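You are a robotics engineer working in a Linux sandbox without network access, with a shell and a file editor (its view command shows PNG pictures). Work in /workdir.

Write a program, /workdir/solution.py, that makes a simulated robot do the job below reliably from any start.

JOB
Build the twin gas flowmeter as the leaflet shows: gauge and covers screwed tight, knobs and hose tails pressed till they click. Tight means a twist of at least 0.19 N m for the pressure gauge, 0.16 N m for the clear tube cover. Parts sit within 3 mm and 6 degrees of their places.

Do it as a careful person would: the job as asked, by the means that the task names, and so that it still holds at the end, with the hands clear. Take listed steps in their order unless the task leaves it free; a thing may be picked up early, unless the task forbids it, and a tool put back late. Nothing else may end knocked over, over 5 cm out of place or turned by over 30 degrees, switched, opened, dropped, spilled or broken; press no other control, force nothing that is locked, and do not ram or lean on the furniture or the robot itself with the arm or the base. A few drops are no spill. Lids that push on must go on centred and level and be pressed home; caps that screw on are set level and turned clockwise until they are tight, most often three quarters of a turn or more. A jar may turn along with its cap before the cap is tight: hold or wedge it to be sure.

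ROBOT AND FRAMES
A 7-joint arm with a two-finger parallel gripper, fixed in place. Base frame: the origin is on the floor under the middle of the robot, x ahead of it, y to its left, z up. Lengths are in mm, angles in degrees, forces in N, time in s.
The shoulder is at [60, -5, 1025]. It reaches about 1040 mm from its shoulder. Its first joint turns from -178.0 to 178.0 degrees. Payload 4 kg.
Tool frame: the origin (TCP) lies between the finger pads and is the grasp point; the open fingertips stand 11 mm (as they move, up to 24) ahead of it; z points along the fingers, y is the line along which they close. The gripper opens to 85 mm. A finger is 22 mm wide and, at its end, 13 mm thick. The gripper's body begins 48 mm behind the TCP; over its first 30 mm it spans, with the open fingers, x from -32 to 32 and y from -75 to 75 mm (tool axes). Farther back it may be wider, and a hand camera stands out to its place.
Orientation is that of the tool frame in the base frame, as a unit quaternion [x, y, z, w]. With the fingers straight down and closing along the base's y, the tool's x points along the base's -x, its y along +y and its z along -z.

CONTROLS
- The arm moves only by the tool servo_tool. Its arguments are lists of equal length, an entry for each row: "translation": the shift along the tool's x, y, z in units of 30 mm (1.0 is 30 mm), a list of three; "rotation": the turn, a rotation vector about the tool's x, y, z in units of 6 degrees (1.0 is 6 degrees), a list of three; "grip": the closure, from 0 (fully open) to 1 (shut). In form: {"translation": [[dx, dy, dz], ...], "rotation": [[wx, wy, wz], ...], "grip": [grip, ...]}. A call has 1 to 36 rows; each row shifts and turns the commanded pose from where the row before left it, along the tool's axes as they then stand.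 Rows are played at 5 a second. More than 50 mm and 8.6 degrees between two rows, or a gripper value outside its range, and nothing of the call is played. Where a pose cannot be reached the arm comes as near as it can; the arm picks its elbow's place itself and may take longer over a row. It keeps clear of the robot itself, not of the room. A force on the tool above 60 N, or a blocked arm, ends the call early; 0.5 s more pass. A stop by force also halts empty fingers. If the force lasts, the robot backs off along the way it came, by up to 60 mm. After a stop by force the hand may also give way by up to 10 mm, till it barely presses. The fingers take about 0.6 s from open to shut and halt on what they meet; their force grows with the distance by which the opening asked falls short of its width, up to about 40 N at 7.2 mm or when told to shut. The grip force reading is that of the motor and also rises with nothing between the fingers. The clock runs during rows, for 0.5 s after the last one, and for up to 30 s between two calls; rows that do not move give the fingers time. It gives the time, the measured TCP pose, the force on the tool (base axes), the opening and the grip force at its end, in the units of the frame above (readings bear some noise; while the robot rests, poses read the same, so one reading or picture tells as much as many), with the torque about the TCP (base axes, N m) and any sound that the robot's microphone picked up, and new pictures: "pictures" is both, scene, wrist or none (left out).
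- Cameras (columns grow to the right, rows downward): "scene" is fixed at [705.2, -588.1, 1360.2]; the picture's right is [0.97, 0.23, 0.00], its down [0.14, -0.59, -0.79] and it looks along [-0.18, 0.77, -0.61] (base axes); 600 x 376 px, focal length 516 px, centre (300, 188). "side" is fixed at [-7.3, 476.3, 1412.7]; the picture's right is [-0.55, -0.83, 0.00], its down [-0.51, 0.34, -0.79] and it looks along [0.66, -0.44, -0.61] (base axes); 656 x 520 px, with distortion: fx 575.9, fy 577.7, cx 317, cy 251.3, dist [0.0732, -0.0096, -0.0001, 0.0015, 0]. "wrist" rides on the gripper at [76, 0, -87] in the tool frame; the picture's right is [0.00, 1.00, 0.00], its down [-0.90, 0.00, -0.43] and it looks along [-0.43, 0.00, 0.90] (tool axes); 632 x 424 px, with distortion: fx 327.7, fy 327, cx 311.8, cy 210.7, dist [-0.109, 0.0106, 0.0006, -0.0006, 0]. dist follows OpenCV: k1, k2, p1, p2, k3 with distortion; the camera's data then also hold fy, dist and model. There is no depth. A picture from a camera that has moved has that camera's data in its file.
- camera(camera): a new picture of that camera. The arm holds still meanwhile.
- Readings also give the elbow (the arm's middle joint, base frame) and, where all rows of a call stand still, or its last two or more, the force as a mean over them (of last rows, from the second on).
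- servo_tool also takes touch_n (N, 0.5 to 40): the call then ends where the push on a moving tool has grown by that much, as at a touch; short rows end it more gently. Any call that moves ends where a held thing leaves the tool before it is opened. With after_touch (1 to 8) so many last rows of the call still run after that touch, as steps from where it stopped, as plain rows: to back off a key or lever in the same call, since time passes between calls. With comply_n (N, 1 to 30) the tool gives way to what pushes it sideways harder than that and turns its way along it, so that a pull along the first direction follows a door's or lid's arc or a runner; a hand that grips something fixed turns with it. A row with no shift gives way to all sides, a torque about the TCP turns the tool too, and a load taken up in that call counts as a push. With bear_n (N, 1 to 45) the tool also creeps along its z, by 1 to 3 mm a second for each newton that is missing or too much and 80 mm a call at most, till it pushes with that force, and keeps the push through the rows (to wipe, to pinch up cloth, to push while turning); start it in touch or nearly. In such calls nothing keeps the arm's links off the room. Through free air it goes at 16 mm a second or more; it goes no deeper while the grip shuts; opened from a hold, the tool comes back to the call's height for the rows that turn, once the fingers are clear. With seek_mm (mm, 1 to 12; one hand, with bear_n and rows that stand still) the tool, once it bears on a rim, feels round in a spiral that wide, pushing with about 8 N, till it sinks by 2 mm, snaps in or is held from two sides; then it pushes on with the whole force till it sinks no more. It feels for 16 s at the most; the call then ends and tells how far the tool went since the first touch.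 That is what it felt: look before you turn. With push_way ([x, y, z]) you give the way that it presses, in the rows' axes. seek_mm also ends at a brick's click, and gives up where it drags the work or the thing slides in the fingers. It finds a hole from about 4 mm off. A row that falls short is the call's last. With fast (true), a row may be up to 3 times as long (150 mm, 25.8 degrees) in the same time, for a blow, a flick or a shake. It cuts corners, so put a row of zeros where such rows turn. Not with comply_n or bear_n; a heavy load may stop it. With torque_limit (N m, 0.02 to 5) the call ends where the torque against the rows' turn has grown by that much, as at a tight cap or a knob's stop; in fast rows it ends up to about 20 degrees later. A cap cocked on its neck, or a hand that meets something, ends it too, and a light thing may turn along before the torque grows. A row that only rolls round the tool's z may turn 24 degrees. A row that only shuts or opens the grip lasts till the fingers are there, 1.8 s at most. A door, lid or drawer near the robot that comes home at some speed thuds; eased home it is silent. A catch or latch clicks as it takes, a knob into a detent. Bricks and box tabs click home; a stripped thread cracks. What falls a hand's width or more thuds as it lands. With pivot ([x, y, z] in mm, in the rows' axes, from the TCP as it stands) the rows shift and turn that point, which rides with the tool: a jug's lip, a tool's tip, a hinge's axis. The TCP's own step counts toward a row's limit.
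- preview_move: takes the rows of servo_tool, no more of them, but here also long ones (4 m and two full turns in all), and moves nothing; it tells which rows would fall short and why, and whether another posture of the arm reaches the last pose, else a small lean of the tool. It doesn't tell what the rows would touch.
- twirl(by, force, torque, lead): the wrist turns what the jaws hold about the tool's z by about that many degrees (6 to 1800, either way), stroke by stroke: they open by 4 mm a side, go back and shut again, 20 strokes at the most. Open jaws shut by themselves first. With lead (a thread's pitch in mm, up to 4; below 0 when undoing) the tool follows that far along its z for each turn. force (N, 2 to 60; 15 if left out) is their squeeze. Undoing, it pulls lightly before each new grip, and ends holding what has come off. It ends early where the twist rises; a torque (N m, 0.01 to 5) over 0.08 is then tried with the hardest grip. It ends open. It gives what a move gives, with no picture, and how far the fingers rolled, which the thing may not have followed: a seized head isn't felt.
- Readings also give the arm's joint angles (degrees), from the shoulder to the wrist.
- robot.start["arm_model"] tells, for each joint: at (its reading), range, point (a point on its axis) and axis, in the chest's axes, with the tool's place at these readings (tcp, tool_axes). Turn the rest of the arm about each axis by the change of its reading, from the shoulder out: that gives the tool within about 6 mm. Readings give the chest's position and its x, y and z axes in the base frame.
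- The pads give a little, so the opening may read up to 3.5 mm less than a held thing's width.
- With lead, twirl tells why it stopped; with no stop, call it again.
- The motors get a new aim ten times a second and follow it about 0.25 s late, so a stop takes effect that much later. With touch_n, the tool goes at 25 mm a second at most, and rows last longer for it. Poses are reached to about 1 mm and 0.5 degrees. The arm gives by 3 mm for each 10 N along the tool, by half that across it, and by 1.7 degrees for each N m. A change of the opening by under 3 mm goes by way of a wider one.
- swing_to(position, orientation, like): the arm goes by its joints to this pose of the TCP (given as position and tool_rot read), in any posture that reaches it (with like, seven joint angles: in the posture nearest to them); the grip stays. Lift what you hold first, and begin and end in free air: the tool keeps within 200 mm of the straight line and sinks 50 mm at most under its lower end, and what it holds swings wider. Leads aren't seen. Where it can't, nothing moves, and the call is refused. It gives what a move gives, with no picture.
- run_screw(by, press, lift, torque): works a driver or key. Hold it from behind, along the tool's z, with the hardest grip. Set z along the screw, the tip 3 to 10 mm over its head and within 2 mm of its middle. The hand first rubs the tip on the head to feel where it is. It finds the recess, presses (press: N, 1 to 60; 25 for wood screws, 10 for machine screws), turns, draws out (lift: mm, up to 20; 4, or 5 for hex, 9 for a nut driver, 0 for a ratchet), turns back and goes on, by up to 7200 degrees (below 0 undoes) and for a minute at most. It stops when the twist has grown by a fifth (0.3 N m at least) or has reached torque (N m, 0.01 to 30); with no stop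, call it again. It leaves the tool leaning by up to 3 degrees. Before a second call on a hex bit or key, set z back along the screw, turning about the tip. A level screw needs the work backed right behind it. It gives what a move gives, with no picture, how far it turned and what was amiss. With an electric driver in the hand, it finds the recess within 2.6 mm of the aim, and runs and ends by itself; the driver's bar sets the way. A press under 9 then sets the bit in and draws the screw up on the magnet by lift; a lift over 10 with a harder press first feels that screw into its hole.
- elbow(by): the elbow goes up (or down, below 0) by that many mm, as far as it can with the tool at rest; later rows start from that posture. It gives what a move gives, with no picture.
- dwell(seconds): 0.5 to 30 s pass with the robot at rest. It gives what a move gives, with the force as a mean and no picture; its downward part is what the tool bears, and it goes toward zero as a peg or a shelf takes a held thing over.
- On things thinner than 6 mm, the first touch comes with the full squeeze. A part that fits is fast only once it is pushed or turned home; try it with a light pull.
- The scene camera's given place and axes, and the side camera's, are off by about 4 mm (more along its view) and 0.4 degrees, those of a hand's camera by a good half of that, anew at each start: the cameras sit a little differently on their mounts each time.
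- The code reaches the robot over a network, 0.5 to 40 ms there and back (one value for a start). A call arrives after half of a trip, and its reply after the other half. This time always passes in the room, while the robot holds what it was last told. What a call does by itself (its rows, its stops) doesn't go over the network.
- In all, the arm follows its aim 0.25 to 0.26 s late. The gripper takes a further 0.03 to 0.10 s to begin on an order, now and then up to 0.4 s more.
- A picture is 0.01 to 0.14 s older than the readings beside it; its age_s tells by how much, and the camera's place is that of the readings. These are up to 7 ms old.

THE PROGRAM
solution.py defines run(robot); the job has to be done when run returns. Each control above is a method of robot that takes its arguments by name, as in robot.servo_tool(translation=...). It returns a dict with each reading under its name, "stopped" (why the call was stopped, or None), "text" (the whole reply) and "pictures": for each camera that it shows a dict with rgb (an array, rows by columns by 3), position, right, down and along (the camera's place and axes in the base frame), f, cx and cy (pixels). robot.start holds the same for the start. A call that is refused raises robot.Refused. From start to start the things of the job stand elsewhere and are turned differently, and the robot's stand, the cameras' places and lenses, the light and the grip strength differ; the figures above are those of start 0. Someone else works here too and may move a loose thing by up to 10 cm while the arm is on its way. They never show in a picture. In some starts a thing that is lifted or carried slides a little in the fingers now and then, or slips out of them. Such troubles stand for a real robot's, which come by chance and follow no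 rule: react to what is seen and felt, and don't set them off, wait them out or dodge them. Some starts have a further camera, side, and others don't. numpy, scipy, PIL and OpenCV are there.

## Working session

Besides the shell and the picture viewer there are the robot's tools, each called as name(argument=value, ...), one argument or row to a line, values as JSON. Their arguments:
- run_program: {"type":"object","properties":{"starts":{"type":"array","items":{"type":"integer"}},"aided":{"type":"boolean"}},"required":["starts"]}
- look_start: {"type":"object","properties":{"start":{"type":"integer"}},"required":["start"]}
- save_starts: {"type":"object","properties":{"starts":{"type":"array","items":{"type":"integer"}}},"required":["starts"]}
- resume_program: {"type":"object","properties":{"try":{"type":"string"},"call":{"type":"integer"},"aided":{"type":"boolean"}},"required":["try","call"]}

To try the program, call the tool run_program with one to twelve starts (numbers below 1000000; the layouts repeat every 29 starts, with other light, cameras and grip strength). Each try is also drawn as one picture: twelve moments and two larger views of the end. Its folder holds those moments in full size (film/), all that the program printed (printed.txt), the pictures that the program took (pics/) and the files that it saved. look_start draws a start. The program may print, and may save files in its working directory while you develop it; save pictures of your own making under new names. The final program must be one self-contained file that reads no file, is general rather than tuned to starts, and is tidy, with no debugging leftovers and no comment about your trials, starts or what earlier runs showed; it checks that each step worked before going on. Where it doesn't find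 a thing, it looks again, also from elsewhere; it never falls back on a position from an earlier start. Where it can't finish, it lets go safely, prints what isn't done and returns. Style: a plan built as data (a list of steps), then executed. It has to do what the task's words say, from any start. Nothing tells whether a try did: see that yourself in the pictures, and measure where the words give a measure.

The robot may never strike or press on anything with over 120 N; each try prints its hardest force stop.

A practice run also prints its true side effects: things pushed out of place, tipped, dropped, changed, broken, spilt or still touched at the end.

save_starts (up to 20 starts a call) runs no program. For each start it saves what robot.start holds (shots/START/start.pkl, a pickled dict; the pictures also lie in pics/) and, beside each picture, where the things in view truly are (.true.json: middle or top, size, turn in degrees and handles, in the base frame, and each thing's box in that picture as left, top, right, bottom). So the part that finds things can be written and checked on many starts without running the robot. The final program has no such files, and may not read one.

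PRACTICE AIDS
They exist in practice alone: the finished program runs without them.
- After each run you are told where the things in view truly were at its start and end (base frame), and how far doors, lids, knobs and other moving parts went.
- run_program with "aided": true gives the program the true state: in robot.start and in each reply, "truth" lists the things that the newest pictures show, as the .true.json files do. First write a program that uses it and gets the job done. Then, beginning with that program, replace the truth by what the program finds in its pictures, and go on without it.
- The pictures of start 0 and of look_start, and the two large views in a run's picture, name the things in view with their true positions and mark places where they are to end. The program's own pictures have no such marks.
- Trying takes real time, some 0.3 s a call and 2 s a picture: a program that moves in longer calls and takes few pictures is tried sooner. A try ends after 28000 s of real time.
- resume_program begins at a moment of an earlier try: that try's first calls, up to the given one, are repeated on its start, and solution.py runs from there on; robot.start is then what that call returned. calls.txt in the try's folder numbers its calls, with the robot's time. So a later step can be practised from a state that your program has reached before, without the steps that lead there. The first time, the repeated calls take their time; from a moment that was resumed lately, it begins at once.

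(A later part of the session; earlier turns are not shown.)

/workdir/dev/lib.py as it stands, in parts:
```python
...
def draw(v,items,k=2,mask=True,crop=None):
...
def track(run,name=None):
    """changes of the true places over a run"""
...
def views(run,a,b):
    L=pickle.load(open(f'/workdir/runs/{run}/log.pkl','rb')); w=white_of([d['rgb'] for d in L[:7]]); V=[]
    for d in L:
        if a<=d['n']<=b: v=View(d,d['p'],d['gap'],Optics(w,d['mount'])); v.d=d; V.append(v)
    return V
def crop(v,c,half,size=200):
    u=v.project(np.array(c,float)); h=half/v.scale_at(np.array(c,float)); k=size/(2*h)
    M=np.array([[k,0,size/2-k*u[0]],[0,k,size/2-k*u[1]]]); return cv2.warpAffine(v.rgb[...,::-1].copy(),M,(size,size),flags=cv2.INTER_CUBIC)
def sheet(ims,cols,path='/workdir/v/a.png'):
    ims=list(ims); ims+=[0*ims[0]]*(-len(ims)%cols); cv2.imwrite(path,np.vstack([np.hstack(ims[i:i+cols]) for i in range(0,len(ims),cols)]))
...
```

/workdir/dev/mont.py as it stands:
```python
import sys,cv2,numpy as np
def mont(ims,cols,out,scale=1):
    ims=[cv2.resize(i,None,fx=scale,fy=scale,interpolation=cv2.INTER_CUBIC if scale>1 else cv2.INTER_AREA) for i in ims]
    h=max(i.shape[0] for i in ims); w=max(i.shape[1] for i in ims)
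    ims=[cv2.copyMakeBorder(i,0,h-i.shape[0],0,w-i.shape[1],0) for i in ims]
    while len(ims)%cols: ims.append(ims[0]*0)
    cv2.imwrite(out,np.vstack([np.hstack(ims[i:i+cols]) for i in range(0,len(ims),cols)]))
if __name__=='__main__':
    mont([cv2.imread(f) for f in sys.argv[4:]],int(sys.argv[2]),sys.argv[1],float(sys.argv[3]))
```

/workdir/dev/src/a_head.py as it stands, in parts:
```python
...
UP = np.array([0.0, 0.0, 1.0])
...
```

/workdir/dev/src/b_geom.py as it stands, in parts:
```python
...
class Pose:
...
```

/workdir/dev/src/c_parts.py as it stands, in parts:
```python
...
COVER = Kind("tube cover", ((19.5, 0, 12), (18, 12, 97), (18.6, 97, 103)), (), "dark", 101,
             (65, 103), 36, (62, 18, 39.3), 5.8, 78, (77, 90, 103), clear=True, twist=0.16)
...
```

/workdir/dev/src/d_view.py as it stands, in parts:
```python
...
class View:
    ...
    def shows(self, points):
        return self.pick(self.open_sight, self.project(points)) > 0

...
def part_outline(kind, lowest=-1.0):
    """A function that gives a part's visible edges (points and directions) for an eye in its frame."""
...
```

run_program(
  starts=[58,59,66,69,71,77,78,80,81,82,84,85],
  aided=true,
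)

```text
start 58: the program ran to its end; ended at 1188 s after 681 calls; force stops 0; side effects: none; picture: runs/018_start58/film.png
truly, at the start (base frame, mm): gas block middle [676.0, -46.0, 768.0], turned -136.0 degrees; rubber seal cup middle [559.0, 185.0, 769.0], turned -60.0 degrees; scale tube middle [524.0, 318.0, 784.0], turned -51.0 degrees; red float middle [583.0, -3.0, 749.0], turned -136.0 degrees; white tube stopper middle [501.0, 17.0, 750.0], turned 44.0 degrees; rubber seal cup middle [456.0, 288.0, 769.0], turned 7.0 degrees; scale tube middle [565.0, 268.0, 784.0], turned -51.0 degrees; red float middle [632.0, 54.0, 749.0], turned 154.0 degrees; white tube stopper middle [767.0, 148.0, 750.0], turned 28.0 degrees; pressure gauge middle [399.0, 175.0, 776.0], turned -51.0 degrees; clear tube cover middle [496.0, 224.0, 811.0], turned -4.0 degrees; green valve knob middle [456.0, 348.0, 769.0], turned 176.0 degrees; brass hose tail middle [637.0, 136.0, 760.0], turned 123.0 degrees; clear tube cover middle [620.0, 213.0, 811.0], turned -9.0 degrees; green valve knob middle [377.0, 253.0, 769.0], turned 146.0 degrees; brass hose tail middle [811.0, 98.0, 760.0], turned -95.0 degrees
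truly, at the end (base frame, mm): gas block middle [676.0, -47.0, 768.0], turned -136.0 degrees; rubber seal cup middle [730.0, -14.0, 788.0], turned 178.0 degrees; scale tube middle [640.0, -99.0, 823.0], turned -95.0 degrees; red float middle [640.0, -100.0, 812.0], turned -104.0 degrees; white tube stopper middle [640.0, -100.0, 865.0], turned 31.0 degrees; rubber seal cup middle [640.0, -99.0, 788.0], turned 23.0 degrees; scale tube middle [729.0, -14.0, 823.0], turned -65.0 degrees; red float middle [730.0, -14.0, 812.0], turned 146.0 degrees; white tube stopper middle [729.0, -14.0, 865.0], turned 15.0 degrees; pressure gauge middle [685.0, -56.0, 803.0], turned -82.0 degrees; clear tube cover middle [640.0, -99.0, 831.0], turned -34.0 degrees; green valve knob middle [672.0, -6.0, 794.0], turned 94.0 degrees; brass hose tail middle [604.0, -72.0, 802.0], turned 28.0 degrees; clear tube cover middle [730.0, -13.0, 831.0], turned -26.0 degrees; green valve knob middle [636.0, -41.0, 794.0], turned 103.0 degrees; brass hose tail middle [705.0, 25.0, 802.0], turned -100.0 degrees
The flowmeter is built.

start 59: the program ran to its end; ended at 1900 s after 988 calls; force stops 0; side effects: none; picture: runs/018_start59/film.png
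truly, at the start (base frame, mm): gas block middle [815.0, 25.0, 768.0], turned -149.0 degrees; rubber seal cup middle [460.0, 344.0, 769.0], turned 61.0 degrees; scale tube middle [609.0, 450.0, 784.0], turned -49.0 degrees; red float middle [320.0, 311.0, 749.0], turned -161.0 degrees; white tube stopper middle [465.0, 216.0, 750.0], turned 144.0 degrees; rubber seal cup middle [473.0, 396.0, 769.0], turned -117.0 degrees; scale tube middle [652.0, 402.0, 784.0], turned -49.0 degrees; red float middle [450.0, 495.0, 749.0], turned -72.0 degrees; white tube stopper middle [649.0, 103.0, 750.0], turned -126.0 degrees; pressure gauge middle [490.0, 302.0, 776.0], turned -49.0 degrees; clear tube cover middle [622.0, 328.0, 811.0], turned 142.0 degrees; green valve knob middle [415.0, 378.0, 769.0], turned -49.0 degrees; brass hose tail middle [495.0, 164.0, 760.0], turned -141.0 degrees; clear tube cover middle [540.0, 387.0, 811.0], turned 29.0 degrees; green valve knob middle [530.0, 238.0, 769.0], turned 153.0 degrees; brass hose tail middle [363.0, 456.0, 760.0], turned -143.0 degrees
truly, at the end (base frame, mm): gas block middle [808.0, 26.0, 768.0], turned -147.0 degrees; rubber seal cup middle [763.0, -19.0, 788.0], turned 19.0 degrees; scale tube middle [763.0, -19.0, 823.0], turned -88.0 degrees; red float middle [764.0, -19.0, 812.0], turned -96.0 degrees; white tube stopper middle [763.0, -19.0, 865.0], turned -139.0 degrees; rubber seal cup middle [866.0, 48.0, 788.0], turned -86.0 degrees; scale tube middle [866.0, 48.0, 823.0], turned -18.0 degrees; red float middle [865.0, 48.0, 812.0], turned -51.0 degrees; white tube stopper middle [866.0, 49.0, 865.0], turned -72.0 degrees; pressure gauge middle [815.0, 15.0, 803.0], turned -13.0 degrees; clear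 tube cover middle [867.0, 48.0, 831.0], turned 51.0 degrees; green valve knob middle [812.0, 66.0, 794.0], turned -113.0 degrees; brass hose tail middle [732.0, 15.0, 802.0], turned -159.0 degrees; clear tube cover middle [763.0, -19.0, 831.0], turned -9.0 degrees; green valve knob middle [769.0, 39.0, 794.0], turned -178.0 degrees; brass hose tail middle [849.0, 90.0, 802.0], turned -131.0 degrees
screw the left tube cover tight: the tube cover does not sit in its place
The flowmeter is built.

start 66: the program ran to its end; ended at 1127 s after 666 calls; force stops 0; side effects: none; picture: runs/018_start66/film.png
truly, at the start (base frame, mm): gas block middle [650.0, 44.0, 768.0], turned -122.0 degrees; rubber seal cup middle [363.0, 451.0, 769.0], turned 25.0 degrees; scale tube middle [453.0, 446.0, 784.0], turned -48.0 degrees; red float middle [462.0, 188.0, 749.0], turned 126.0 degrees; white tube stopper middle [251.0, 479.0, 750.0], turned 68.0 degrees; rubber seal cup middle [400.0, 254.0, 769.0], turned -29.0 degrees; scale tube middle [496.0, 399.0, 784.0], turned -48.0 degrees; red float middle [644.0, 227.0, 749.0], turned -7.0 degrees; white tube stopper middle [582.0, 442.0, 750.0], turned -164.0 degrees; pressure gauge middle [336.0, 297.0, 776.0], turned -48.0 degrees; clear tube cover middle [405.0, 495.0, 811.0], turned -48.0 degrees; green valve knob middle [272.0, 404.0, 769.0], turned -73.0 degrees; brass hose tail middle [206.0, 312.0, 760.0], turned 147.0 degrees; clear tube cover middle [492.0, 306.0, 811.0], turned 150.0 degrees; green valve knob middle [313.0, 374.0, 769.0], turned -138.0 degrees; brass hose tail middle [727.0, 248.0, 760.0], turned 123.0 degrees
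truly, at the end (base frame, mm): gas block middle [651.0, 44.0, 768.0], turned -122.0 degrees; rubber seal cup middle [694.0, 89.0, 788.0], turned -5.0 degrees; scale tube middle [628.0, -16.0, 823.0], turned -143.0 degrees; red float middle [628.0, -15.0, 812.0], turned 129.0 degrees; white tube stopper middle [628.0, -15.0, 865.0], turned -2.0 degrees; rubber seal cup middle [628.0, -16.0, 788.0], turned -66.0 degrees; scale tube middle [694.0, 89.0, 823.0], turned -82.0 degrees; red float middle [694.0, 89.0, 812.0], turned -39.0 degrees; white tube stopper middle [695.0, 89.0, 865.0], turned 165.0 degrees; pressure gauge middle [662.0, 37.0, 803.0], turned -84.0 degrees; clear tube cover middle [695.0, 89.0, 831.0], turned -92.0 degrees; green valve knob middle [611.0, 40.0, 794.0], turned -131.0 degrees; brass hose tail middle [587.0, 2.0, 802.0], turned 81.0 degrees; clear tube cover middle [629.0, -16.0, 831.0], turned 118.0 degrees; green valve knob middle [637.0, 82.0, 794.0], turned 144.0 degrees; brass hose tail middle [661.0, 120.0, 802.0], turned 114.0 degrees
The flowmeter is built.

start 69: the program ran to its end; ended at 2663 s after 1296 calls; force stops 0; side effects: none; picture: runs/018_start69/film.png
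truly, at the start (base frame, mm): gas block middle [660.0, 61.0, 768.0], turned 9.0 degrees; rubber seal cup middle [302.0, 360.0, 769.0], turned 122.0 degrees; scale tube middle [453.0, 461.0, 784.0], turned -45.0 degrees; red float middle [508.0, 256.0, 749.0], turned 58.0 degrees; white tube stopper middle [445.0, 539.0, 750.0], turned 5.0 degrees; rubber seal cup middle [339.0, 388.0, 769.0], turned -61.0 degrees; scale tube middle [499.0, 416.0, 784.0], turned -45.0 degrees; red float middle [349.0, 583.0, 749.0], turned -98.0 degrees; white tube stopper middle [658.0, 294.0, 750.0], turned -10.0 degrees; pressure gauge middle [345.0, 305.0, 776.0], turned -45.0 degrees; clear tube cover middle [361.0, 482.0, 811.0], turned 56.0 degrees; green valve knob middle [420.0, 426.0, 769.0], turned 149.0 degrees; brass hose tail middle [227.0, 280.0, 760.0], turned 81.0 degrees; clear tube cover middle [525.0, 341.0, 811.0], turned -145.0 degrees; green valve knob middle [415.0, 294.0, 769.0], turned 109.0 degrees; brass hose tail middle [744.0, 259.0, 760.0], turned -34.0 degrees
truly, at the end (base frame, mm): gas block middle [660.0, 61.0, 768.0], turned 9.0 degrees; rubber seal cup middle [597.0, 64.0, 788.0], turned 74.0 degrees; scale tube middle [597.0, 64.0, 823.0], turned -87.0 degrees; red float middle [597.0, 65.0, 812.0], turned -153.0 degrees; white tube stopper middle [597.0, 65.0, 865.0], turned -27.0 degrees; rubber seal cup middle [718.0, 82.0, 793.0], turned -105.0 degrees; scale tube middle [699.0, 68.0, 819.0], turned -99.0 degrees; red float middle [705.0, 72.0, 811.0], turned 164.0 degrees; white tube stopper middle [676.0, 49.0, 850.0], turned -52.0 degrees; pressure gauge middle [658.0, 74.0, 803.0], turned -77.0 degrees; clear tube cover middle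 [597.0, 64.0, 831.0], turned 12.0 degrees; green valve knob middle [690.0, 33.0, 794.0], turned -34.0 degrees; brass hose tail middle [596.0, 19.0, 802.0], turned 22.0 degrees; clear tube cover middle [690.0, 57.0, 829.0], turned 89.0 degrees; green valve knob middle [640.0, 26.0, 794.0], turned 87.0 degrees; brass hose tail middle [734.0, 40.0, 802.0], turned -50.0 degrees
press the right valve knob till it clicks: the valve knob is no longer where it was
screw the right tube cover tight: the tube cover slipped out of the fingers
screw the right tube cover tight: not in sight: scale tube, float, stopper, tube cover
stand the right scale tube in its cup: not in sight: scale tube, float, stopper, tube cover
stand the right scale tube in its cup: not in sight: scale tube, float, stopper, tube cover
stand the right scale tube in its cup: not in sight: scale tube, float, stopper, tube cover
stand the right scale tube in its cup: not in sight: scale tube, float, stopper, tube cover
stand the right scale tube in its cup: not in sight: scale tube, float, stopper, tube cover
Not done: stand the right scale tube in its cup; drop the right float into its tube; put the stopper on the right tube; screw the right tube cover tight

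start 71: the program ran to its end; ended at 1647 s after 861 calls; force stops 0; side effects: none; picture: runs/018_start71/film.png
truly, at the start (base frame, mm): gas block middle [782.0, 125.0, 768.0], turned -40.0 degrees; rubber seal cup middle [510.0, 390.0, 769.0], turned 6.0 degrees; scale tube middle [551.0, 413.0, 784.0], turned -45.0 degrees; red float middle [558.0, 134.0, 749.0], turned -84.0 degrees; white tube stopper middle [460.0, 150.0, 750.0], turned -62.0 degrees; rubber seal cup middle [522.0, 226.0, 769.0], turned -109.0 degrees; scale tube middle [597.0, 368.0, 784.0], turned -45.0 degrees; red float middle [585.0, 43.0, 749.0], turned 177.0 degrees; white tube stopper middle [315.0, 362.0, 750.0], turned -11.0 degrees; pressure gauge middle [442.0, 258.0, 776.0], turned -45.0 degrees; clear tube cover middle [501.0, 459.0, 811.0], turned -45.0 degrees; green valve knob middle [460.0, 424.0, 769.0], turned 158.0 degrees; brass hose tail middle [629.0, 419.0, 760.0], turned 49.0 degrees; clear tube cover middle [596.0, 281.0, 811.0], turned -166.0 degrees; green valve knob middle [515.0, 283.0, 769.0], turned -118.0 degrees; brass hose tail middle [648.0, 92.0, 760.0], turned 0.0 degrees
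truly, at the end (base frame, mm): gas block middle [782.0, 125.0, 768.0], turned -40.0 degrees; rubber seal cup middle [743.0, 175.0, 788.0], turned -51.0 degrees; scale tube middle [743.0, 175.0, 823.0], turned -131.0 degrees; red float middle [742.0, 175.0, 812.0], turned -19.0 degrees; white tube stopper middle [839.0, 96.0, 865.0], turned 59.0 degrees; rubber seal cup middle [838.0, 96.0, 788.0], turned 139.0 degrees; scale tube middle [838.0, 97.0, 823.0], turned -28.0 degrees; red float middle [838.0, 96.0, 812.0], turned 118.0 degrees; white tube stopper middle [743.0, 175.0, 865.0], turned 53.0 degrees; pressure gauge middle [791.0, 136.0, 803.0], turned -137.0 degrees; clear tube cover middle [839.0, 96.0, 831.0], turned -60.0 degrees; green valve knob middle [781.0, 85.0, 794.0], turned 168.0 degrees; brass hose tail middle [708.0, 146.0, 802.0], turned 26.0 degrees; clear tube cover middle [743.0, 175.0, 831.0], turned -171.0 degrees; green valve knob middle [743.0, 117.0, 794.0], turned -125.0 degrees; brass hose tail middle [816.0, 56.0, 802.0], turned 41.0 degrees
The flowmeter is built.

start 77: the program ran to its end; ended at 1427 s after 803 calls; force stops 0; side effects: none; picture: runs/018_start77/film.png
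truly, at the start (base frame, mm): gas block middle [730.0, 43.0, 768.0], turned -119.0 degrees; rubber seal cup middle [539.0, 142.0, 769.0], turned -92.0 degrees; scale tube middle [587.0, 378.0, 784.0], turned -45.0 degrees; red float middle [747.0, 317.0, 749.0], turned -97.0 degrees; white tube stopper middle [325.0, 283.0, 750.0], turned 171.0 degrees; rubber seal cup middle [682.0, 307.0, 769.0], turned -102.0 degrees; scale tube middle [632.0, 332.0, 784.0], turned -45.0 degrees; red float middle [759.0, 284.0, 749.0], turned 37.0 degrees; white tube stopper middle [388.0, 196.0, 750.0], turned -26.0 degrees; pressure gauge middle [477.0, 223.0, 776.0], turned -45.0 degrees; clear tube cover middle [469.0, 320.0, 811.0], turned -9.0 degrees; green valve knob middle [447.0, 257.0, 769.0], turned 122.0 degrees; brass hose tail middle [567.0, 56.0, 760.0], turned -173.0 degrees; clear tube cover middle [546.0, 431.0, 811.0], turned 72.0 degrees; green valve knob middle [632.0, 258.0, 769.0], turned -11.0 degrees; brass hose tail middle [318.0, 238.0, 760.0], turned 43.0 degrees
truly, at the end (base frame, mm): gas block middle [731.0, 43.0, 768.0], turned -119.0 degrees; rubber seal cup middle [712.0, -18.0, 788.0], turned -111.0 degrees; scale tube middle [712.0, -18.0, 823.0], turned -37.0 degrees; red float middle [712.0, -18.0, 812.0], turned -132.0 degrees; white tube stopper middle [772.0, 90.0, 865.0], turned 26.0 degrees; rubber seal cup middle [772.0, 90.0, 788.0], turned -102.0 degrees; scale tube middle [772.0, 89.0, 823.0], turned -68.0 degrees; red float middle [773.0, 89.0, 812.0], turned 50.0 degrees; white tube stopper middle [711.0, -18.0, 865.0], turned -50.0 degrees; pressure gauge middle [742.0, 36.0, 803.0], turned -3.0 degrees; clear tube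 cover middle [712.0, -18.0, 831.0], turned -44.0 degrees; green valve knob middle [691.0, 36.0, 794.0], turned 41.0 degrees; brass hose tail middle [669.0, -3.0, 802.0], turned -179.0 degrees; clear tube cover middle [772.0, 90.0, 831.0], turned 59.0 degrees; green valve knob middle [715.0, 80.0, 794.0], turned -59.0 degrees; brass hose tail middle [737.0, 119.0, 802.0], turned 131.0 degrees
put the stopper on the right tube: the stopper is no longer where it was
The flowmeter is built.

start 78: the program ran to its end; ended at 517 s after 340 calls; force stops 0; side effects: none; picture: runs/018_start78/film.png
truly, at the start (base frame, mm): gas block middle [670.0, 121.0, 768.0], turned -176.0 degrees; rubber seal cup middle [278.0, 340.0, 769.0], turned -63.0 degrees; scale tube middle [481.0, 413.0, 784.0], turned -45.0 degrees; red float middle [527.0, 202.0, 749.0], turned -129.0 degrees; white tube stopper middle [489.0, 511.0, 750.0], turned 46.0 degrees; rubber seal cup middle [506.0, 290.0, 769.0], turned 60.0 degrees; scale tube middle [526.0, 368.0, 784.0], turned -45.0 degrees; red float middle [327.0, 476.0, 749.0], turned -109.0 degrees; white tube stopper middle [403.0, 537.0, 750.0], turned -141.0 degrees; pressure gauge middle [371.0, 258.0, 776.0], turned -45.0 degrees; clear tube cover middle [569.0, 318.0, 811.0], turned 89.0 degrees; green valve knob middle [315.0, 365.0, 769.0], turned 31.0 degrees; brass hose tail middle [376.0, 114.0, 760.0], turned -132.0 degrees; clear tube cover middle [414.0, 216.0, 811.0], turned -57.0 degrees; green valve knob middle [399.0, 400.0, 769.0], turned 22.0 degrees; brass hose tail middle [508.0, 7.0, 760.0], turned 68.0 degrees
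truly, at the end (base frame, mm): gas block middle [670.0, 121.0, 768.0], turned -176.0 degrees; rubber seal cup middle [278.0, 340.0, 769.0], turned -63.0 degrees; scale tube middle [481.0, 413.0, 784.0], turned -45.0 degrees; red float middle [527.0, 202.0, 749.0], turned -129.0 degrees; white tube stopper middle [489.0, 511.0, 750.0], turned 46.0 degrees; rubber seal cup middle [506.0, 290.0, 769.0], turned 60.0 degrees; scale tube middle [526.0, 368.0, 784.0], turned -45.0 degrees; red float middle [327.0, 476.0, 749.0], turned -109.0 degrees; white tube stopper middle [403.0, 537.0, 750.0], turned -141.0 degrees; pressure gauge middle [360.0, 255.0, 781.0], turned -65.0 degrees; clear tube cover middle [569.0, 318.0, 811.0], turned 89.0 degrees; green valve knob middle [315.0, 365.0, 769.0], turned 31.0 degrees; brass hose tail middle [376.0, 114.0, 760.0], turned -132.0 degrees; clear tube cover middle [414.0, 216.0, 811.0], turned -57.0 degrees; green valve knob middle [399.0, 400.0, 769.0], turned 22.0 degrees; brass hose tail middle [508.0, 7.0, 760.0], turned 68.0 degrees
screw the pressure gauge tight: the pressure gauge slipped out of the fingers
screw the pressure gauge tight: not in sight: pressure gauge
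screw the pressure gauge tight: not in sight: pressure gauge
screw the pressure gauge tight: not in sight: pressure gauge
screw the pressure gauge tight: not in sight: pressure gauge
Not done: screw the pressure gauge tight; press the left valve knob till it clicks; press the right valve knob till it clicks; press the left hose tail till it clicks; press the right hose tail till it clicks; seat the left seal cup; seat the right seal cup; stand the left scale tube in its cup; stand the right scale tube in its cup; drop the left float into its tube; drop the right float into its tube; put the stopper on the left tube; put the stopper on the right tube; screw the left tube cover tight; screw the right tube cover tight

start 80: the program ran to its end; ended at 1340 s after 757 calls; force stops 0; side effects: none; picture: runs/018_start80/film.png
truly, at the start (base frame, mm): gas block middle [709.0, -30.0, 768.0], turned -5.0 degrees; rubber seal cup middle [481.0, 241.0, 769.0], turned 173.0 degrees; scale tube middle [516.0, 378.0, 784.0], turned -45.0 degrees; red float middle [587.0, 198.0, 749.0], turned 31.0 degrees; white tube stopper middle [368.0, 419.0, 750.0], turned -98.0 degrees; rubber seal cup middle [409.0, 319.0, 769.0], turned 72.0 degrees; scale tube middle [561.0, 332.0, 784.0], turned -45.0 degrees; red float middle [317.0, 185.0, 749.0], turned 85.0 degrees; white tube stopper middle [287.0, 216.0, 750.0], turned 140.0 degrees; pressure gauge middle [407.0, 223.0, 776.0], turned -45.0 degrees; clear tube cover middle [429.0, 397.0, 811.0], turned 151.0 degrees; green valve knob middle [348.0, 332.0, 769.0], turned 138.0 degrees; brass hose tail middle [271.0, 339.0, 760.0], turned -150.0 degrees; clear tube cover middle [576.0, 267.0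, 811.0], turned -115.0 degrees; green valve knob middle [496.0, 187.0, 769.0], turned -46.0 degrees; brass hose tail middle [659.0, 183.0, 760.0], turned 148.0 degrees
truly, at the end (base frame, mm): gas block middle [709.0, -30.0, 768.0], turned -5.0 degrees; rubber seal cup middle [772.0, -22.0, 788.0], turned 67.0 degrees; scale tube middle [648.0, -10.0, 823.0], turned -85.0 degrees; red float middle [772.0, -23.0, 812.0], turned -64.0 degrees; white tube stopper middle [771.0, -22.0, 865.0], turned -63.0 degrees; rubber seal cup middle [648.0, -10.0, 788.0], turned 18.0 degrees; scale tube middle [771.0, -23.0, 823.0], turned -141.0 degrees; red float middle [648.0, -10.0, 812.0], turned 58.0 degrees; white tube stopper middle [647.0, -11.0, 865.0], turned 96.0 degrees; pressure gauge middle [710.0, -16.0, 803.0], turned -74.0 degrees; clear tube cover middle [648.0, -11.0, 831.0], turned 103.0 degrees; green valve knob middle [681.0, -59.0, 794.0], turned 83.0 degrees; brass hose tail middle [636.0, -55.0, 802.0], turned 146.0 degrees; clear tube cover middle [772.0, -22.0, 831.0], turned -137.0 degrees; green valve knob middle [731.0, -63.0, 794.0], turned -80.0 degrees; brass hose tail middle [776.0, -67.0, 802.0], turned 126.0 degrees
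The flowmeter is built.

start 81: the program ran to its end; ended at 1263 s after 721 calls; force stops 0; side effects: none; picture: runs/018_start81/film.png
truly, at the start (base frame, mm): gas block middle [676.0, 153.0, 768.0], turned -45.0 degrees; rubber seal cup middle [457.0, 252.0, 769.0], turned 60.0 degrees; scale tube middle [516.0, 448.0, 784.0], turned -45.0 degrees; red float middle [529.0, 527.0, 749.0], turned -114.0 degrees; white tube stopper middle [338.0, 274.0, 750.0], turned 151.0 degrees; rubber seal cup middle [506.0, 242.0, 769.0], turned 153.0 degrees; scale tube middle [561.0, 403.0, 784.0], turned -45.0 degrees; red float middle [573.0, 478.0, 749.0], turned -19.0 degrees; white tube stopper middle [392.0, 179.0, 750.0], turned -38.0 degrees; pressure gauge middle [407.0, 294.0, 776.0], turned -45.0 degrees; clear tube cover middle [418.0, 460.0, 811.0], turned 137.0 degrees; green valve knob middle [411.0, 390.0, 769.0], turned 60.0 degrees; brass hose tail middle [802.0, 274.0, 760.0], turned -107.0 degrees; clear tube cover middle [590.0, 320.0, 811.0], turned -17.0 degrees; green valve knob middle [346.0, 373.0, 769.0], turned -101.0 degrees; brass hose tail middle [629.0, 51.0, 760.0], turned 85.0 degrees
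truly, at the end (base frame, mm): gas block middle [676.0, 153.0, 768.0], turned -45.0 degrees; rubber seal cup middle [729.0, 120.0, 788.0], turned 40.0 degrees; scale tube middle [641.0, 207.0, 823.0], turned -70.0 degrees; red float middle [642.0, 207.0, 812.0], turned -152.0 degrees; white tube stopper middle [642.0, 206.0, 865.0], turned 126.0 degrees; rubber seal cup middle [642.0, 207.0, 788.0], turned 145.0 degrees; scale tube middle [729.0, 120.0, 823.0], turned -73.0 degrees; red float middle [729.0, 119.0, 812.0], turned -38.0 degrees; white tube stopper middle [729.0, 120.0, 865.0], turned 64.0 degrees; pressure gauge middle [686.0, 163.0, 803.0], turned -63.0 degrees; clear tube cover middle [642.0, 207.0, 831.0], turned 79.0 degrees; green valve knob middle [636.0, 149.0, 794.0], turned 11.0 degrees; brass hose tail middle [605.0, 181.0, 802.0], turned -59.0 degrees; clear tube cover middle [730.0, 119.0, 831.0], turned -145.0 degrees; green valve knob middle [672.0, 113.0, 794.0], turned -143.0 degrees; brass hose tail middle [704.0, 82.0, 802.0], turned 87.0 degrees
The flowmeter is built.

start 82: the program ran to its end; ended at 1592 s after 846 calls; force stops 0; side effects: none; picture: runs/018_start82/film.png
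truly, at the start (base frame, mm): gas block middle [765.0, 41.0, 768.0], turned -6.0 degrees; rubber seal cup middle [568.0, 228.0, 769.0], turned 86.0 degrees; scale tube middle [530.0, 380.0, 784.0], turned -45.0 degrees; red float middle [550.0, 106.0, 749.0], turned -125.0 degrees; white tube stopper middle [320.0, 385.0, 750.0], turned -100.0 degrees; rubber seal cup middle [454.0, 183.0, 769.0], turned -45.0 degrees; scale tube middle [575.0, 335.0, 784.0], turned -45.0 degrees; red float middle [699.0, 237.0, 749.0], turned 1.0 degrees; white tube stopper middle [333.0, 168.0, 750.0], turned 130.0 degrees; pressure gauge middle [419.0, 226.0, 776.0], turned -45.0 degrees; clear tube cover middle [480.0, 427.0, 811.0], turned -45.0 degrees; green valve knob middle [464.0, 372.0, 769.0], turned 5.0 degrees; brass hose tail middle [583.0, 437.0, 760.0], turned -40.0 degrees; clear tube cover middle [522.0, 192.0, 811.0], turned -98.0 degrees; green valve knob middle [324.0, 299.0, 769.0], turned -85.0 degrees; brass hose tail middle [369.0, 437.0, 760.0], turned -4.0 degrees
truly, at the end (base frame, mm): gas block middle [766.0, 41.0, 768.0], turned -6.0 degrees; rubber seal cup middle [828.0, 47.0, 788.0], turned -174.0 degrees; scale tube middle [705.0, 61.0, 823.0], turned -34.0 degrees; red float middle [705.0, 61.0, 812.0], turned -117.0 degrees; white tube stopper middle [828.0, 47.0, 865.0], turned -78.0 degrees; rubber seal cup middle [705.0, 61.0, 788.0], turned -57.0 degrees; scale tube middle [828.0, 47.0, 823.0], turned -30.0 degrees; red float middle [828.0, 48.0, 812.0], turned 37.0 degrees; white tube stopper middle [704.0, 61.0, 865.0], turned 105.0 degrees; pressure gauge middle [767.0, 54.0, 803.0], turned 22.0 degrees; clear tube cover middle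 [829.0, 47.0, 831.0], turned -28.0 degrees; green valve knob middle [787.0, 7.0, 794.0], turned -98.0 degrees; brass hose tail middle [832.0, 2.0, 802.0], turned -110.0 degrees; clear tube cover middle [705.0, 61.0, 831.0], turned -108.0 degrees; green valve knob middle [737.0, 12.0, 794.0], turned -112.0 degrees; brass hose tail middle [692.0, 17.0, 802.0], turned -57.0 degrees
drop the right float into its tube: the float is no longer where it was
The flowmeter is built.

start 84: the program ran to its end; ended at 1231 s after 720 calls; force stops 0; side effects: none; picture: runs/018_start84/film.png
truly, at the start (base frame, mm): gas block middle [693.0, 41.0, 768.0], turned 76.0 degrees; rubber seal cup middle [390.0, 427.0, 769.0], turned 139.0 degrees; scale tube middle [478.0, 429.0, 784.0], turned -41.0 degrees; red float middle [620.0, 397.0, 749.0], turned 101.0 degrees; white tube stopper middle [417.0, 130.0, 750.0], turned 127.0 degrees; rubber seal cup middle [314.0, 314.0, 769.0], turned 3.0 degrees; scale tube middle [526.0, 388.0, 784.0], turned -41.0 degrees; red float middle [587.0, 249.0, 749.0], turned 79.0 degrees; white tube stopper middle [290.0, 441.0, 750.0], turned -111.0 degrees; pressure gauge middle [380.0, 267.0, 776.0], turned -41.0 degrees; clear tube cover middle [424.0, 472.0, 811.0], turned -41.0 degrees; green valve knob middle [442.0, 262.0, 769.0], turned 122.0 degrees; brass hose tail middle [502.0, 98.0, 760.0], turned 143.0 degrees; clear tube cover middle [534.0, 312.0, 811.0], turned -105.0 degrees; green valve knob middle [442.0, 371.0, 769.0], turned 1.0 degrees; brass hose tail middle [609.0, 229.0, 760.0], turned -47.0 degrees
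truly, at the end (base frame, mm): gas block middle [693.0, 41.0, 768.0], turned 76.0 degrees; rubber seal cup middle [694.0, 105.0, 788.0], turned 95.0 degrees; scale tube middle [664.0, -16.0, 823.0], turned -46.0 degrees; red float middle [694.0, 106.0, 812.0], turned 63.0 degrees; white tube stopper middle [664.0, -16.0, 865.0], turned 105.0 degrees; rubber seal cup middle [664.0, -16.0, 788.0], turned -46.0 degrees; scale tube middle [694.0, 105.0, 823.0], turned -71.0 degrees; red float middle [664.0, -16.0, 812.0], turned -33.0 degrees; pressure gauge middle [680.0, 45.0, 803.0], turned -70.0 degrees; clear tube cover middle [665.0, -16.0, 831.0], turned -130.0 degrees; green valve knob middle [717.0, 10.0, 794.0], turned 48.0 degrees; brass hose tail middle [706.0, -34.0, 802.0], turned 127.0 degrees; clear tube cover middle [694.0, 105.0, 831.0], turned -125.0 degrees; green valve knob middle [729.0, 58.0, 794.0], turned -49.0 degrees; brass hose tail middle [740.0, 102.0, 801.0], turned -62.0 degrees; flowmeter leaflet middle [819.0, 400.0, 873.0], turned -48.0 degrees
The flowmeter is built.

start 85: the program ran to its end; ended at 1537 s after 796 calls; force stops 0; side effects: none; picture: runs/018_start85/film.png
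truly, at the start (base frame, mm): gas block middle [738.0, 115.0, 768.0], turned -46.0 degrees; rubber seal cup middle [554.0, 212.0, 769.0], turned -53.0 degrees; scale tube middle [622.0, 413.0, 784.0], turned -45.0 degrees; red float middle [716.0, 407.0, 749.0], turned -2.0 degrees; white tube stopper middle [802.0, 324.0, 750.0], turned 94.0 degrees; rubber seal cup middle [650.0, 284.0, 769.0], turned -163.0 degrees; scale tube middle [667.0, 368.0, 784.0], turned -45.0 degrees; red float middle [724.0, 451.0, 749.0], turned 154.0 degrees; white tube stopper middle [349.0, 304.0, 750.0], turned 5.0 degrees; pressure gauge middle [513.0, 258.0, 776.0], turned -45.0 degrees; clear tube cover middle [563.0, 460.0, 811.0], turned -36.0 degrees; green valve knob middle [483.0, 335.0, 769.0], turned 58.0 degrees; brass hose tail middle [512.0, 529.0, 760.0], turned 20.0 degrees; clear tube cover middle [696.0, 318.0, 811.0], turned -7.0 degrees; green valve knob middle [560.0, 280.0, 769.0], turned 4.0 degrees; brass hose tail middle [636.0, 24.0, 760.0], turned -126.0 degrees
truly, at the end (base frame, mm): gas block middle [738.0, 115.0, 768.0], turned -46.0 degrees; rubber seal cup middle [791.0, 80.0, 788.0], turned -10.0 degrees; scale tube middle [704.0, 169.0, 823.0], turned -22.0 degrees; red float middle [705.0, 169.0, 812.0], turned 34.0 degrees; white tube stopper middle [791.0, 80.0, 865.0], turned 62.0 degrees; rubber seal cup middle [705.0, 169.0, 788.0], turned -175.0 degrees; scale tube middle [791.0, 80.0, 823.0], turned -10.0 degrees; red float middle [791.0, 80.0, 812.0], turned 137.0 degrees; white tube stopper middle [705.0, 169.0, 865.0], turned 93.0 degrees; pressure gauge middle [748.0, 125.0, 803.0], turned -62.0 degrees; clear tube cover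 middle [705.0, 169.0, 831.0], turned -57.0 degrees; green valve knob middle [698.0, 111.0, 794.0], turned 27.0 degrees; brass hose tail middle [667.0, 144.0, 802.0], turned 28.0 degrees; clear tube cover middle [791.0, 80.0, 831.0], turned -39.0 degrees; green valve knob middle [733.0, 75.0, 794.0], turned 11.0 degrees; brass hose tail middle [764.0, 43.0, 802.0], turned -109.0 degrees
The flowmeter is built.
```

```bash
cd /workdir/dev; c() { cut -d' ' -f3- | sed 's/q \[.*\]//; s/ gap / g/'; }; ./lg 018_start59 . 170 | sed -n '/bring cover -1/,/does not sit/p' | c | awk 'NR<16 || /STOP|stroke|inspect/' | head -60; echo; ./lg 018_start69 . 170 | grep -B14 -A3 'slipped' | c; echo; ./lg 018_start78 . 170 | grep -v -E 'elbow|swing' | grep -B3 -A10 'slipped' | c
```

```text
#652 bring cover -1 => T(P[622. 322. 863.] az75 t35 > P[869. 47. 883.] az-17 t35 w36+13 [-30 70]) (2s)
#659 foot [875.2 44.6 784.9] az-17 F [-0.1, 0.1, -0.1] Tz -0.05 [-0.04, -0.01] g36.1  STOP 1
#659 set_on [874.76 45.1 785.1]
#660 foot [875.1 44.6 784.9] az-17 F [2.7, 0.3, 0.9] Tz -0.04 g36.1  
#661 foot [874.8 45.2 784.9] az-47 F [4.4, 0.1, 0.4] Tz 0.04 g36.1  
#661 stroke [874.76 45.1 785.1] 29.74 => False
#662 foot [874.9 45.2 784.9] az-47 F [0.2, -0.4, -0.5] Tz 0.01 g45.2  
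#663 foot [872.8 43.8 783.4] az53 F [-1.2, 0.8, 0.1] Tz 0.01 g45.2  
#664 foot [875.1 44.9 783.7] az53 F [0.4, -0.2, -0.1] Tz 0.0 g45.2  
#665 foot [874.5 44.6 785.2] az53 F [-0.8, 0.6, 0.3] Tz 0.03 g35.9  
#666 foot [874.4 44.6 785.2] az53 F [0.2, 1.2, 3.4] Tz 0.06 g35.9  
#667 foot [874.6 45.4 785.2] az-47 F [-0.3, -0.3, 1.8] Tz 0.01 g35.9  
#667 stroke [874.76 45.1 785.1] 99.78 => False
#668 foot [874.7 45.9 783.1] az-47 F [1.1, -0.5, -0.4] Tz 0.02 g45.1  
#669 foot [873.6 43.9 782.7] az53 F [-0.7, 0.3, -0.5] Tz 0.0 g45.1  
#673 stroke [874.76 45.1 785.1] 99.98 => False
#679 stroke [874.76 45.1 785.1] 99.94 => False
#685 stroke [874.76 45.1 785.1] 99.98 => False
#691 stroke [874.76 45.1 785.1] 100.01 => False
#697 stroke [874.76 45.1 785.1] 99.89 => False
#703 stroke [874.76 45.1 785.1] 99.91 => False
#709 stroke [874.76 45.1 785.1] 99.93 => False
#715 stroke [874.76 45.1 785.1] 99.86 => False
#721 stroke [874.76 45.1 785.1] 99.68 => False
#727 stroke [874.76 45.1 785.1] 99.89 => False
#733 stroke [874.76 45.1 785.1] 100.17 => False
#739 stroke [874.76 45.1 785.1] 99.73 => False
#745 foot [874.3 46.2 779.4] az-47 F [0.3, 0.6, 1.4] Tz 0.01 [0.04, 0.06] g35.8  STOP 15 TQ
#761 stroke [874.76 45.1 785.1] 99.89 => False
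#767 foot [869.3 51.2 780.8] az47 F [-1.3, 0.7, 0.3] Tz -0.18 [-0.2, 0.05] g35.6  STOP 3 TQ
#770 stroke [874.76 45.1 785.1] 100.86 => True
#783 inspect cover -1
#859 foot [867.5 48.8 780.2] az33 F [-0.4, 1.3, 0.0] Tz -0.01 [0.01, -0.05] g35.7  STOP 2
#861 foot [867.7 48.8 780.3] az33 F [-0.7, 1.4, 0.1] Tz -0.16 [-0.05, -0.05] g36.2  STOP 2 TQ
#864 stroke [866.48 48.74 785.1] 79.68 => True
#882 inspect cover -1 => <cover [867. 49. 831.] s1 err[-0.2 0.6 0.3] t0>
#904 foot [762.7 -18.5 785.1] az-2 F [-0.5, -0.1, 0.2] Tz -0.01 [0.04, 0.04] g35.6  STOP 1
#906 stroke [762.01 -18.05 785.1] 79.88 => False
#912 stroke [762.01 -18.05 785.1] 159.83 => False
#918 stroke [762.01 -18.05 785.1] 159.9 => False
#924 stroke [762.01 -18.05 785.1] 159.57 => False
#930 stroke [762.01 -18.05 785.1] 159.96 => False
#936 stroke [762.01 -18.05 785.1] 159.59 => False
#942 stroke [762.01 -18.05 785.1] 159.83 => False
#948 stroke [762.01 -18.05 785.1] 160.2 => False
#954 stroke [762.01 -18.05 785.1] 159.91 => False
#960 foot [763.1 -19.2 779.6] az13 F [2.1, 1.5, 0.7] Tz -0.13 [0.06, -0.04] g36.1  STOP 11 TQ
#971 stroke [762.01 -18.05 785.1] 159.76 => True
#986 inspect cover 1 => <cover [762. -19. 831.] s1 err[-0.7 0.2 0.3] t0>

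#692 tcp [528.1 344.9 862.5] az37 F [0.3, -0.4, 0.3] Tz 0.03 g48.9  
#693 tcp [528.2 344.9 862.6] az37 F [-0.2, 0.1, -0.8] Tz 0.04 g36.4  
#693 take <cover [527. 344. 812.] s0 err[2.2 3. 0.5] t0> => T(P[529. 345. 862.] az36 t10 > P[721. 83. 882.] az7 t10 w36+13 [-130 130]) (2s)
#697 carry P[721. 83. 991.] az7 t10
#697 bring cover 1 => T(P[529. 345. 862.] az36 t10 > P[721. 83. 882.] az7 t10 w36+13 [-130 130]) (2s)
#704 foot [719.5 82.5 789.1] az7 F [-0.2, 0.3, 0.3] Tz 0.02 [0.03, -0.01] g35.9  STOP 2
#704 set_on [719.43 82.98 785.1]
#705 foot [719.5 82.4 789.1] az7 F [0.5, 0.1, 2.4] Tz -0.01 g35.9  
#706 foot [718.1 84.4 788.9] az237 F [-0.8, 0.9, 3.6] Tz -0.01 g35.9  
#706 stroke [719.43 82.98 785.1] 129.84 => False
#707 foot [718.1 84.3 788.8] az237 F [-0.3, -0.7, -0.2] Tz -0.04 g45.3  
#708 foot [720. 82. 783.1] az137 F [-0.2, -0.7, 0.2] Tz 0.0 g45.3  
#709 foot [719.2 83.4 784.1] az137 F [-0.2, 0.2, -1.0] Tz -0.01 g45.3  
#710 foot [719.1 83.5 784.3] az137 F [-0.3, -0.1, 0.0] Tz 0.01 g0.1  
#710 /screw_on SETBACK the tube cover slipped out of the fingers
#712 empty_hand
#717 . swing tcp [611.9 -109.2 1070.1] az84 F [-1.1, -0.5, -0.1] Tz 0.04 g85.0  
#737 take_stock => . missing ['tube cover'] (1s)

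#71 tcp [372.5 255.6 796.3] az-65 F [0.6, 0.5, -0.6] Tz -0.01 g42.1  
#71 take <gauge [371. 258. 776.] s0 err[0.2 -0.2 -0.5] t0> => T(P[372. 256. 797.] az-65 t10 > P[673. 108. 824.] az10 t10 w42+13 [-150 150]) (5s)
#73 foot [372.9 257.7 884.3] az-65 F [0.5, 0.1, 0.3] Tz -0.03 [0.0, 0.0] g0.0  STOP 6: the held thing left the tool; the commanded pose is 
#73 /screw_on/bring/carry SETBACK the pressure gauge slipped out of the fingers
#75 empty_hand
#100 take_stock => . missing ['pressure gauge'] (2s)
#108 inspect gauge 1
#108 check_column -1
#108 check_column 1
#108 search gauge False False (1s)
#108 search gauge True False (3s)
#139 search gauge False False (1s)
#139 search gauge True False
#139 /recover/find_missing SETBACK not in sight: pressure gauge
```

```bash
cd /workdir/dev; c() { cut -d' ' -f3- | sed 's/ gap / g/'; }; ./lg 018_start59 . 170 | sed -n '/#745/,/#770/p' | c; echo; ./lg 018_start69 . 170 | sed -n '/#68[2-9]/,/#693/p' | c | head -12; python - <<'E'
from lib import *
for r in track('018_start78','gauge')+track('018_start69','cover'): print(r)
ims=[]
for v in views('018_start69',680,690):
    if v.d['name'].endswith('sight'):
        p=Pose(np.array([527.2,344,760]),np.eye(3)); ims.append(cv2.resize(draw(v,[(part_outline(COVER),p)],3,False,(p.p+60*UP,110)),(500,500)))
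V=[v for v in views('018_start78',76,100) if v.shows(np.array([360.,255,781]))]
ims+=[crop(v,[360,255,781],60,500) for v in V[:2]]
sheet(ims,3)
E
```

```text
#745 foot [874.3 46.2 779.4] az-47 F [0.3, 0.6, 1.4] Tz 0.01 [0.04, 0.06] g35.8 q [41 -10 68 -58] STOP 15 TQ
#746 foot [874.4 46.4 779.4] az-48 F [1.4, -1.2, -1.4] Tz 0.16 g35.8 q [42 -10 69 -59] 
#747 foot [874.5 46.3 779.4] az-49 F [-1.4, -1.9, 1.2] Tz 0.25 g35.8 q [42 -10 73 -61] 
#748 foot [874.2 46.6 779.5] az-51 F [-4.1, -1.9, 0.2] Tz 0.2 g35.8 q [42 -10 77 -63] 
#749 foot [874.3 46.5 779.5] az-52 F [-0.9, -1.4, -0.3] Tz 0.17 g35.8 q [43 -11 83 -65] 
#750 foot [874.3 46.5 779.5] az-52 F [4.2, -1.4, 0.2] Tz 0.3 g35.8 q [43 -11 84 -66] 
#751 foot [875.3 45.7 779.4] az-53 F [13.8, -1.0, -0.3] Tz 0.33 g36.0 q [44 -11 84 -67] 
#752 foot [875.3 45.8 779.4] az-53 F [15.6, -1.3, 0.0] Tz 0.37 g36.0 q [44 -11 84 -67] 
#753 foot [875.1 47.9 779.] az-55 F [21.4, 2.4, -0.4] Tz 0.33 g36.0 q [44 -11 85 -69] 
#754 foot [875.1 48. 779.] az-55 F [19.5, 1.6, -0.4] Tz 0.3 g36.0 q [44 -11 85 -69] 
#755 foot [874.6 49.7 778.9] az-55 F [20.7, 3.9, -0.5] Tz 0.33 g36.5 q [44 -11 84 -70] 
#756 foot [874.6 49.7 778.9] az-55 F [19.7, 3.2, -0.2] Tz 0.28 g36.5 q [44 -11 84 -70] 
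#757 foot [873.2 51.6 778.9] az-57 F [19.5, 6.2, 0.5] Tz 0.3 g36.5 q [45 -11 85 -72] 
#758 foot [873.1 51.6 778.9] az-57 F [18.6, 4.9, 0.3] Tz 0.34 g36.5 q [45 -11 85 -72] 
#759 foot [869.4 51. 779.] az-58 F [10.7, 5.1, 0.0] Tz 0.2 g36.5 q [45 -11 86 -73] 
#760 foot [869.4 51. 779.] az-58 F [10.7, 5.4, -0.2] Tz 0.21 g36.5 q [45 -11 86 -73] 
#761 foot [869.6 51.4 778.9] az-59 F [18.4, 7.4, 0.1] Tz 0.31 g36.5 q [45 -12 86 -74] 
#761 tighten [874.76 45.1 785.1] => False
#761 stroke [874.76 45.1 785.1] 99.89 => False
#762 foot [869.5 52.2 779.1] az-59 F [-0.3, -0.4, -0.4] Tz 0.0 g45.0 q [45 -12 86 -74] 
#763 foot [869.4 52.1 779.] az-59 F [-0.1, 0.6, 0.5] Tz -0.03 g45.0 q [45 -12 86 -74] 
#764 foot [873. 48.7 780.1] az54 F [-2.8, 3.6, -0.2] Tz -0.03 g45.2 q [-23 -8 69 63] 
#765 foot [868.6 51.3 780.8] az54 F [-9.3, 2.6, 3.5] Tz 0.13 g36.0 q [-24 -8 69 63] 
#766 foot [868.6 51.3 780.8] az54 F [-8.8, 4.2, 5.0] Tz 0.18 g36.0 q [-24 -8 69 63] 
#767 foot [869.3 51.2 780.8] az47 F [-1.3, 0.7, 0.3] Tz -0.18 [-0.2, 0.05] g35.6 q [-23 -8 58 57] STOP 3 TQ
#768 foot [869.7 51.7 780.9] az47 F [0.6, 0.2, 1.7] Tz 0.28 g35.6 q [-23 -8 57 57] 
#769 foot [869.9 51.6 780.9] az45 F [-0.9, 0.1, 0.2] Tz 0.29 g35.6 q [-22 -8 55 56] 
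#770 foot [870. 51.5 780.9] az43 F [-0.4, -0.2, 1.4] Tz 0.24 g35.6 q [-22 -8 53 54] 

#683 inspect cover -1 => <cover [597. 64. 832.] s1 err[-0.1 -0.2 1.] t0>
#683 confirm cover -1 True
#683 screw_on cover -1 (3s)
#686 sight <cover [527. 344. 812.] s0 err[2.2 3. 0.5] t0> .. m0.47
#687 tcp [528.2 344.6 897.1] az36 F [0.2, 0.0, -0.6] Tz 0.0 g48.9 q [-11 9 50 -7] 
#688 tcp [529.6 345.3 897.9] az37 F [0.2, 0.2, -0.7] Tz 0.01 g48.9 q [-12 9 50 -6] 
#689 tcp [528.8 343.5 876.8] az37 F [0.1, 0.1, -0.1] Tz 0.0 g48.9 q [-11 10 47 -7] 
#690 tcp [528.6 346.1 869.2] az37 F [1.0, -0.6, 0.6] Tz 0.0 g48.9 q [-11 10 46 -7] 
#691 tcp [529.3 345.1 864.9] az37 F [0.3, 0.0, -1.1] Tz 0.0 g48.9 q [-11 10 46 -7] 
#692 tcp [528.1 344.9 862.5] az37 F [0.3, -0.4, 0.3] Tz 0.03 g48.9 q [-11 10 45 -7] 
#693 tcp [528.2 344.9 862.6] az37 F [-0.2, 0.1, -0.8] Tz 0.04 g36.4 q [-11 10 45 -7] 
(7, ['survey', 'survey'], 'pressure gauge', [371.0, 258.0, 776.0], 0, -45.0, array([ 612., -109., 1067.]))
(82, ['recover', 'take_stock'], 'pressure gauge', [360.0, 255.0, 781.0], 90, -65.0, array([ 612., -109., 1066.]))
(7, ['survey', 'survey'], 'clear tube cover', [361.0, 482.0, 811.0], 0, 56.0, array([ 611., -108., 1066.]))
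(7, ['survey', 'survey'], 'clear tube cover', [525.0, 341.0, 811.0], 0, -145.0, array([ 611., -108., 1066.]))
(680, ['confirm', 'inspect'], 'clear tube cover', [597.0, 64.0, 831.0], 0, 12.0, array([599.,  68., 951.]))
(719, ['recover', 'take_stock'], 'clear tube cover', [691.0, 68.0, 832.0], 36, 78.0, array([ 612., -109., 1067.]))
(773, ['check_column', 'inspect'], 'clear tube cover', [690.0, 57.0, 829.0], 45, 89.0, array([716.,  85., 904.]))
```

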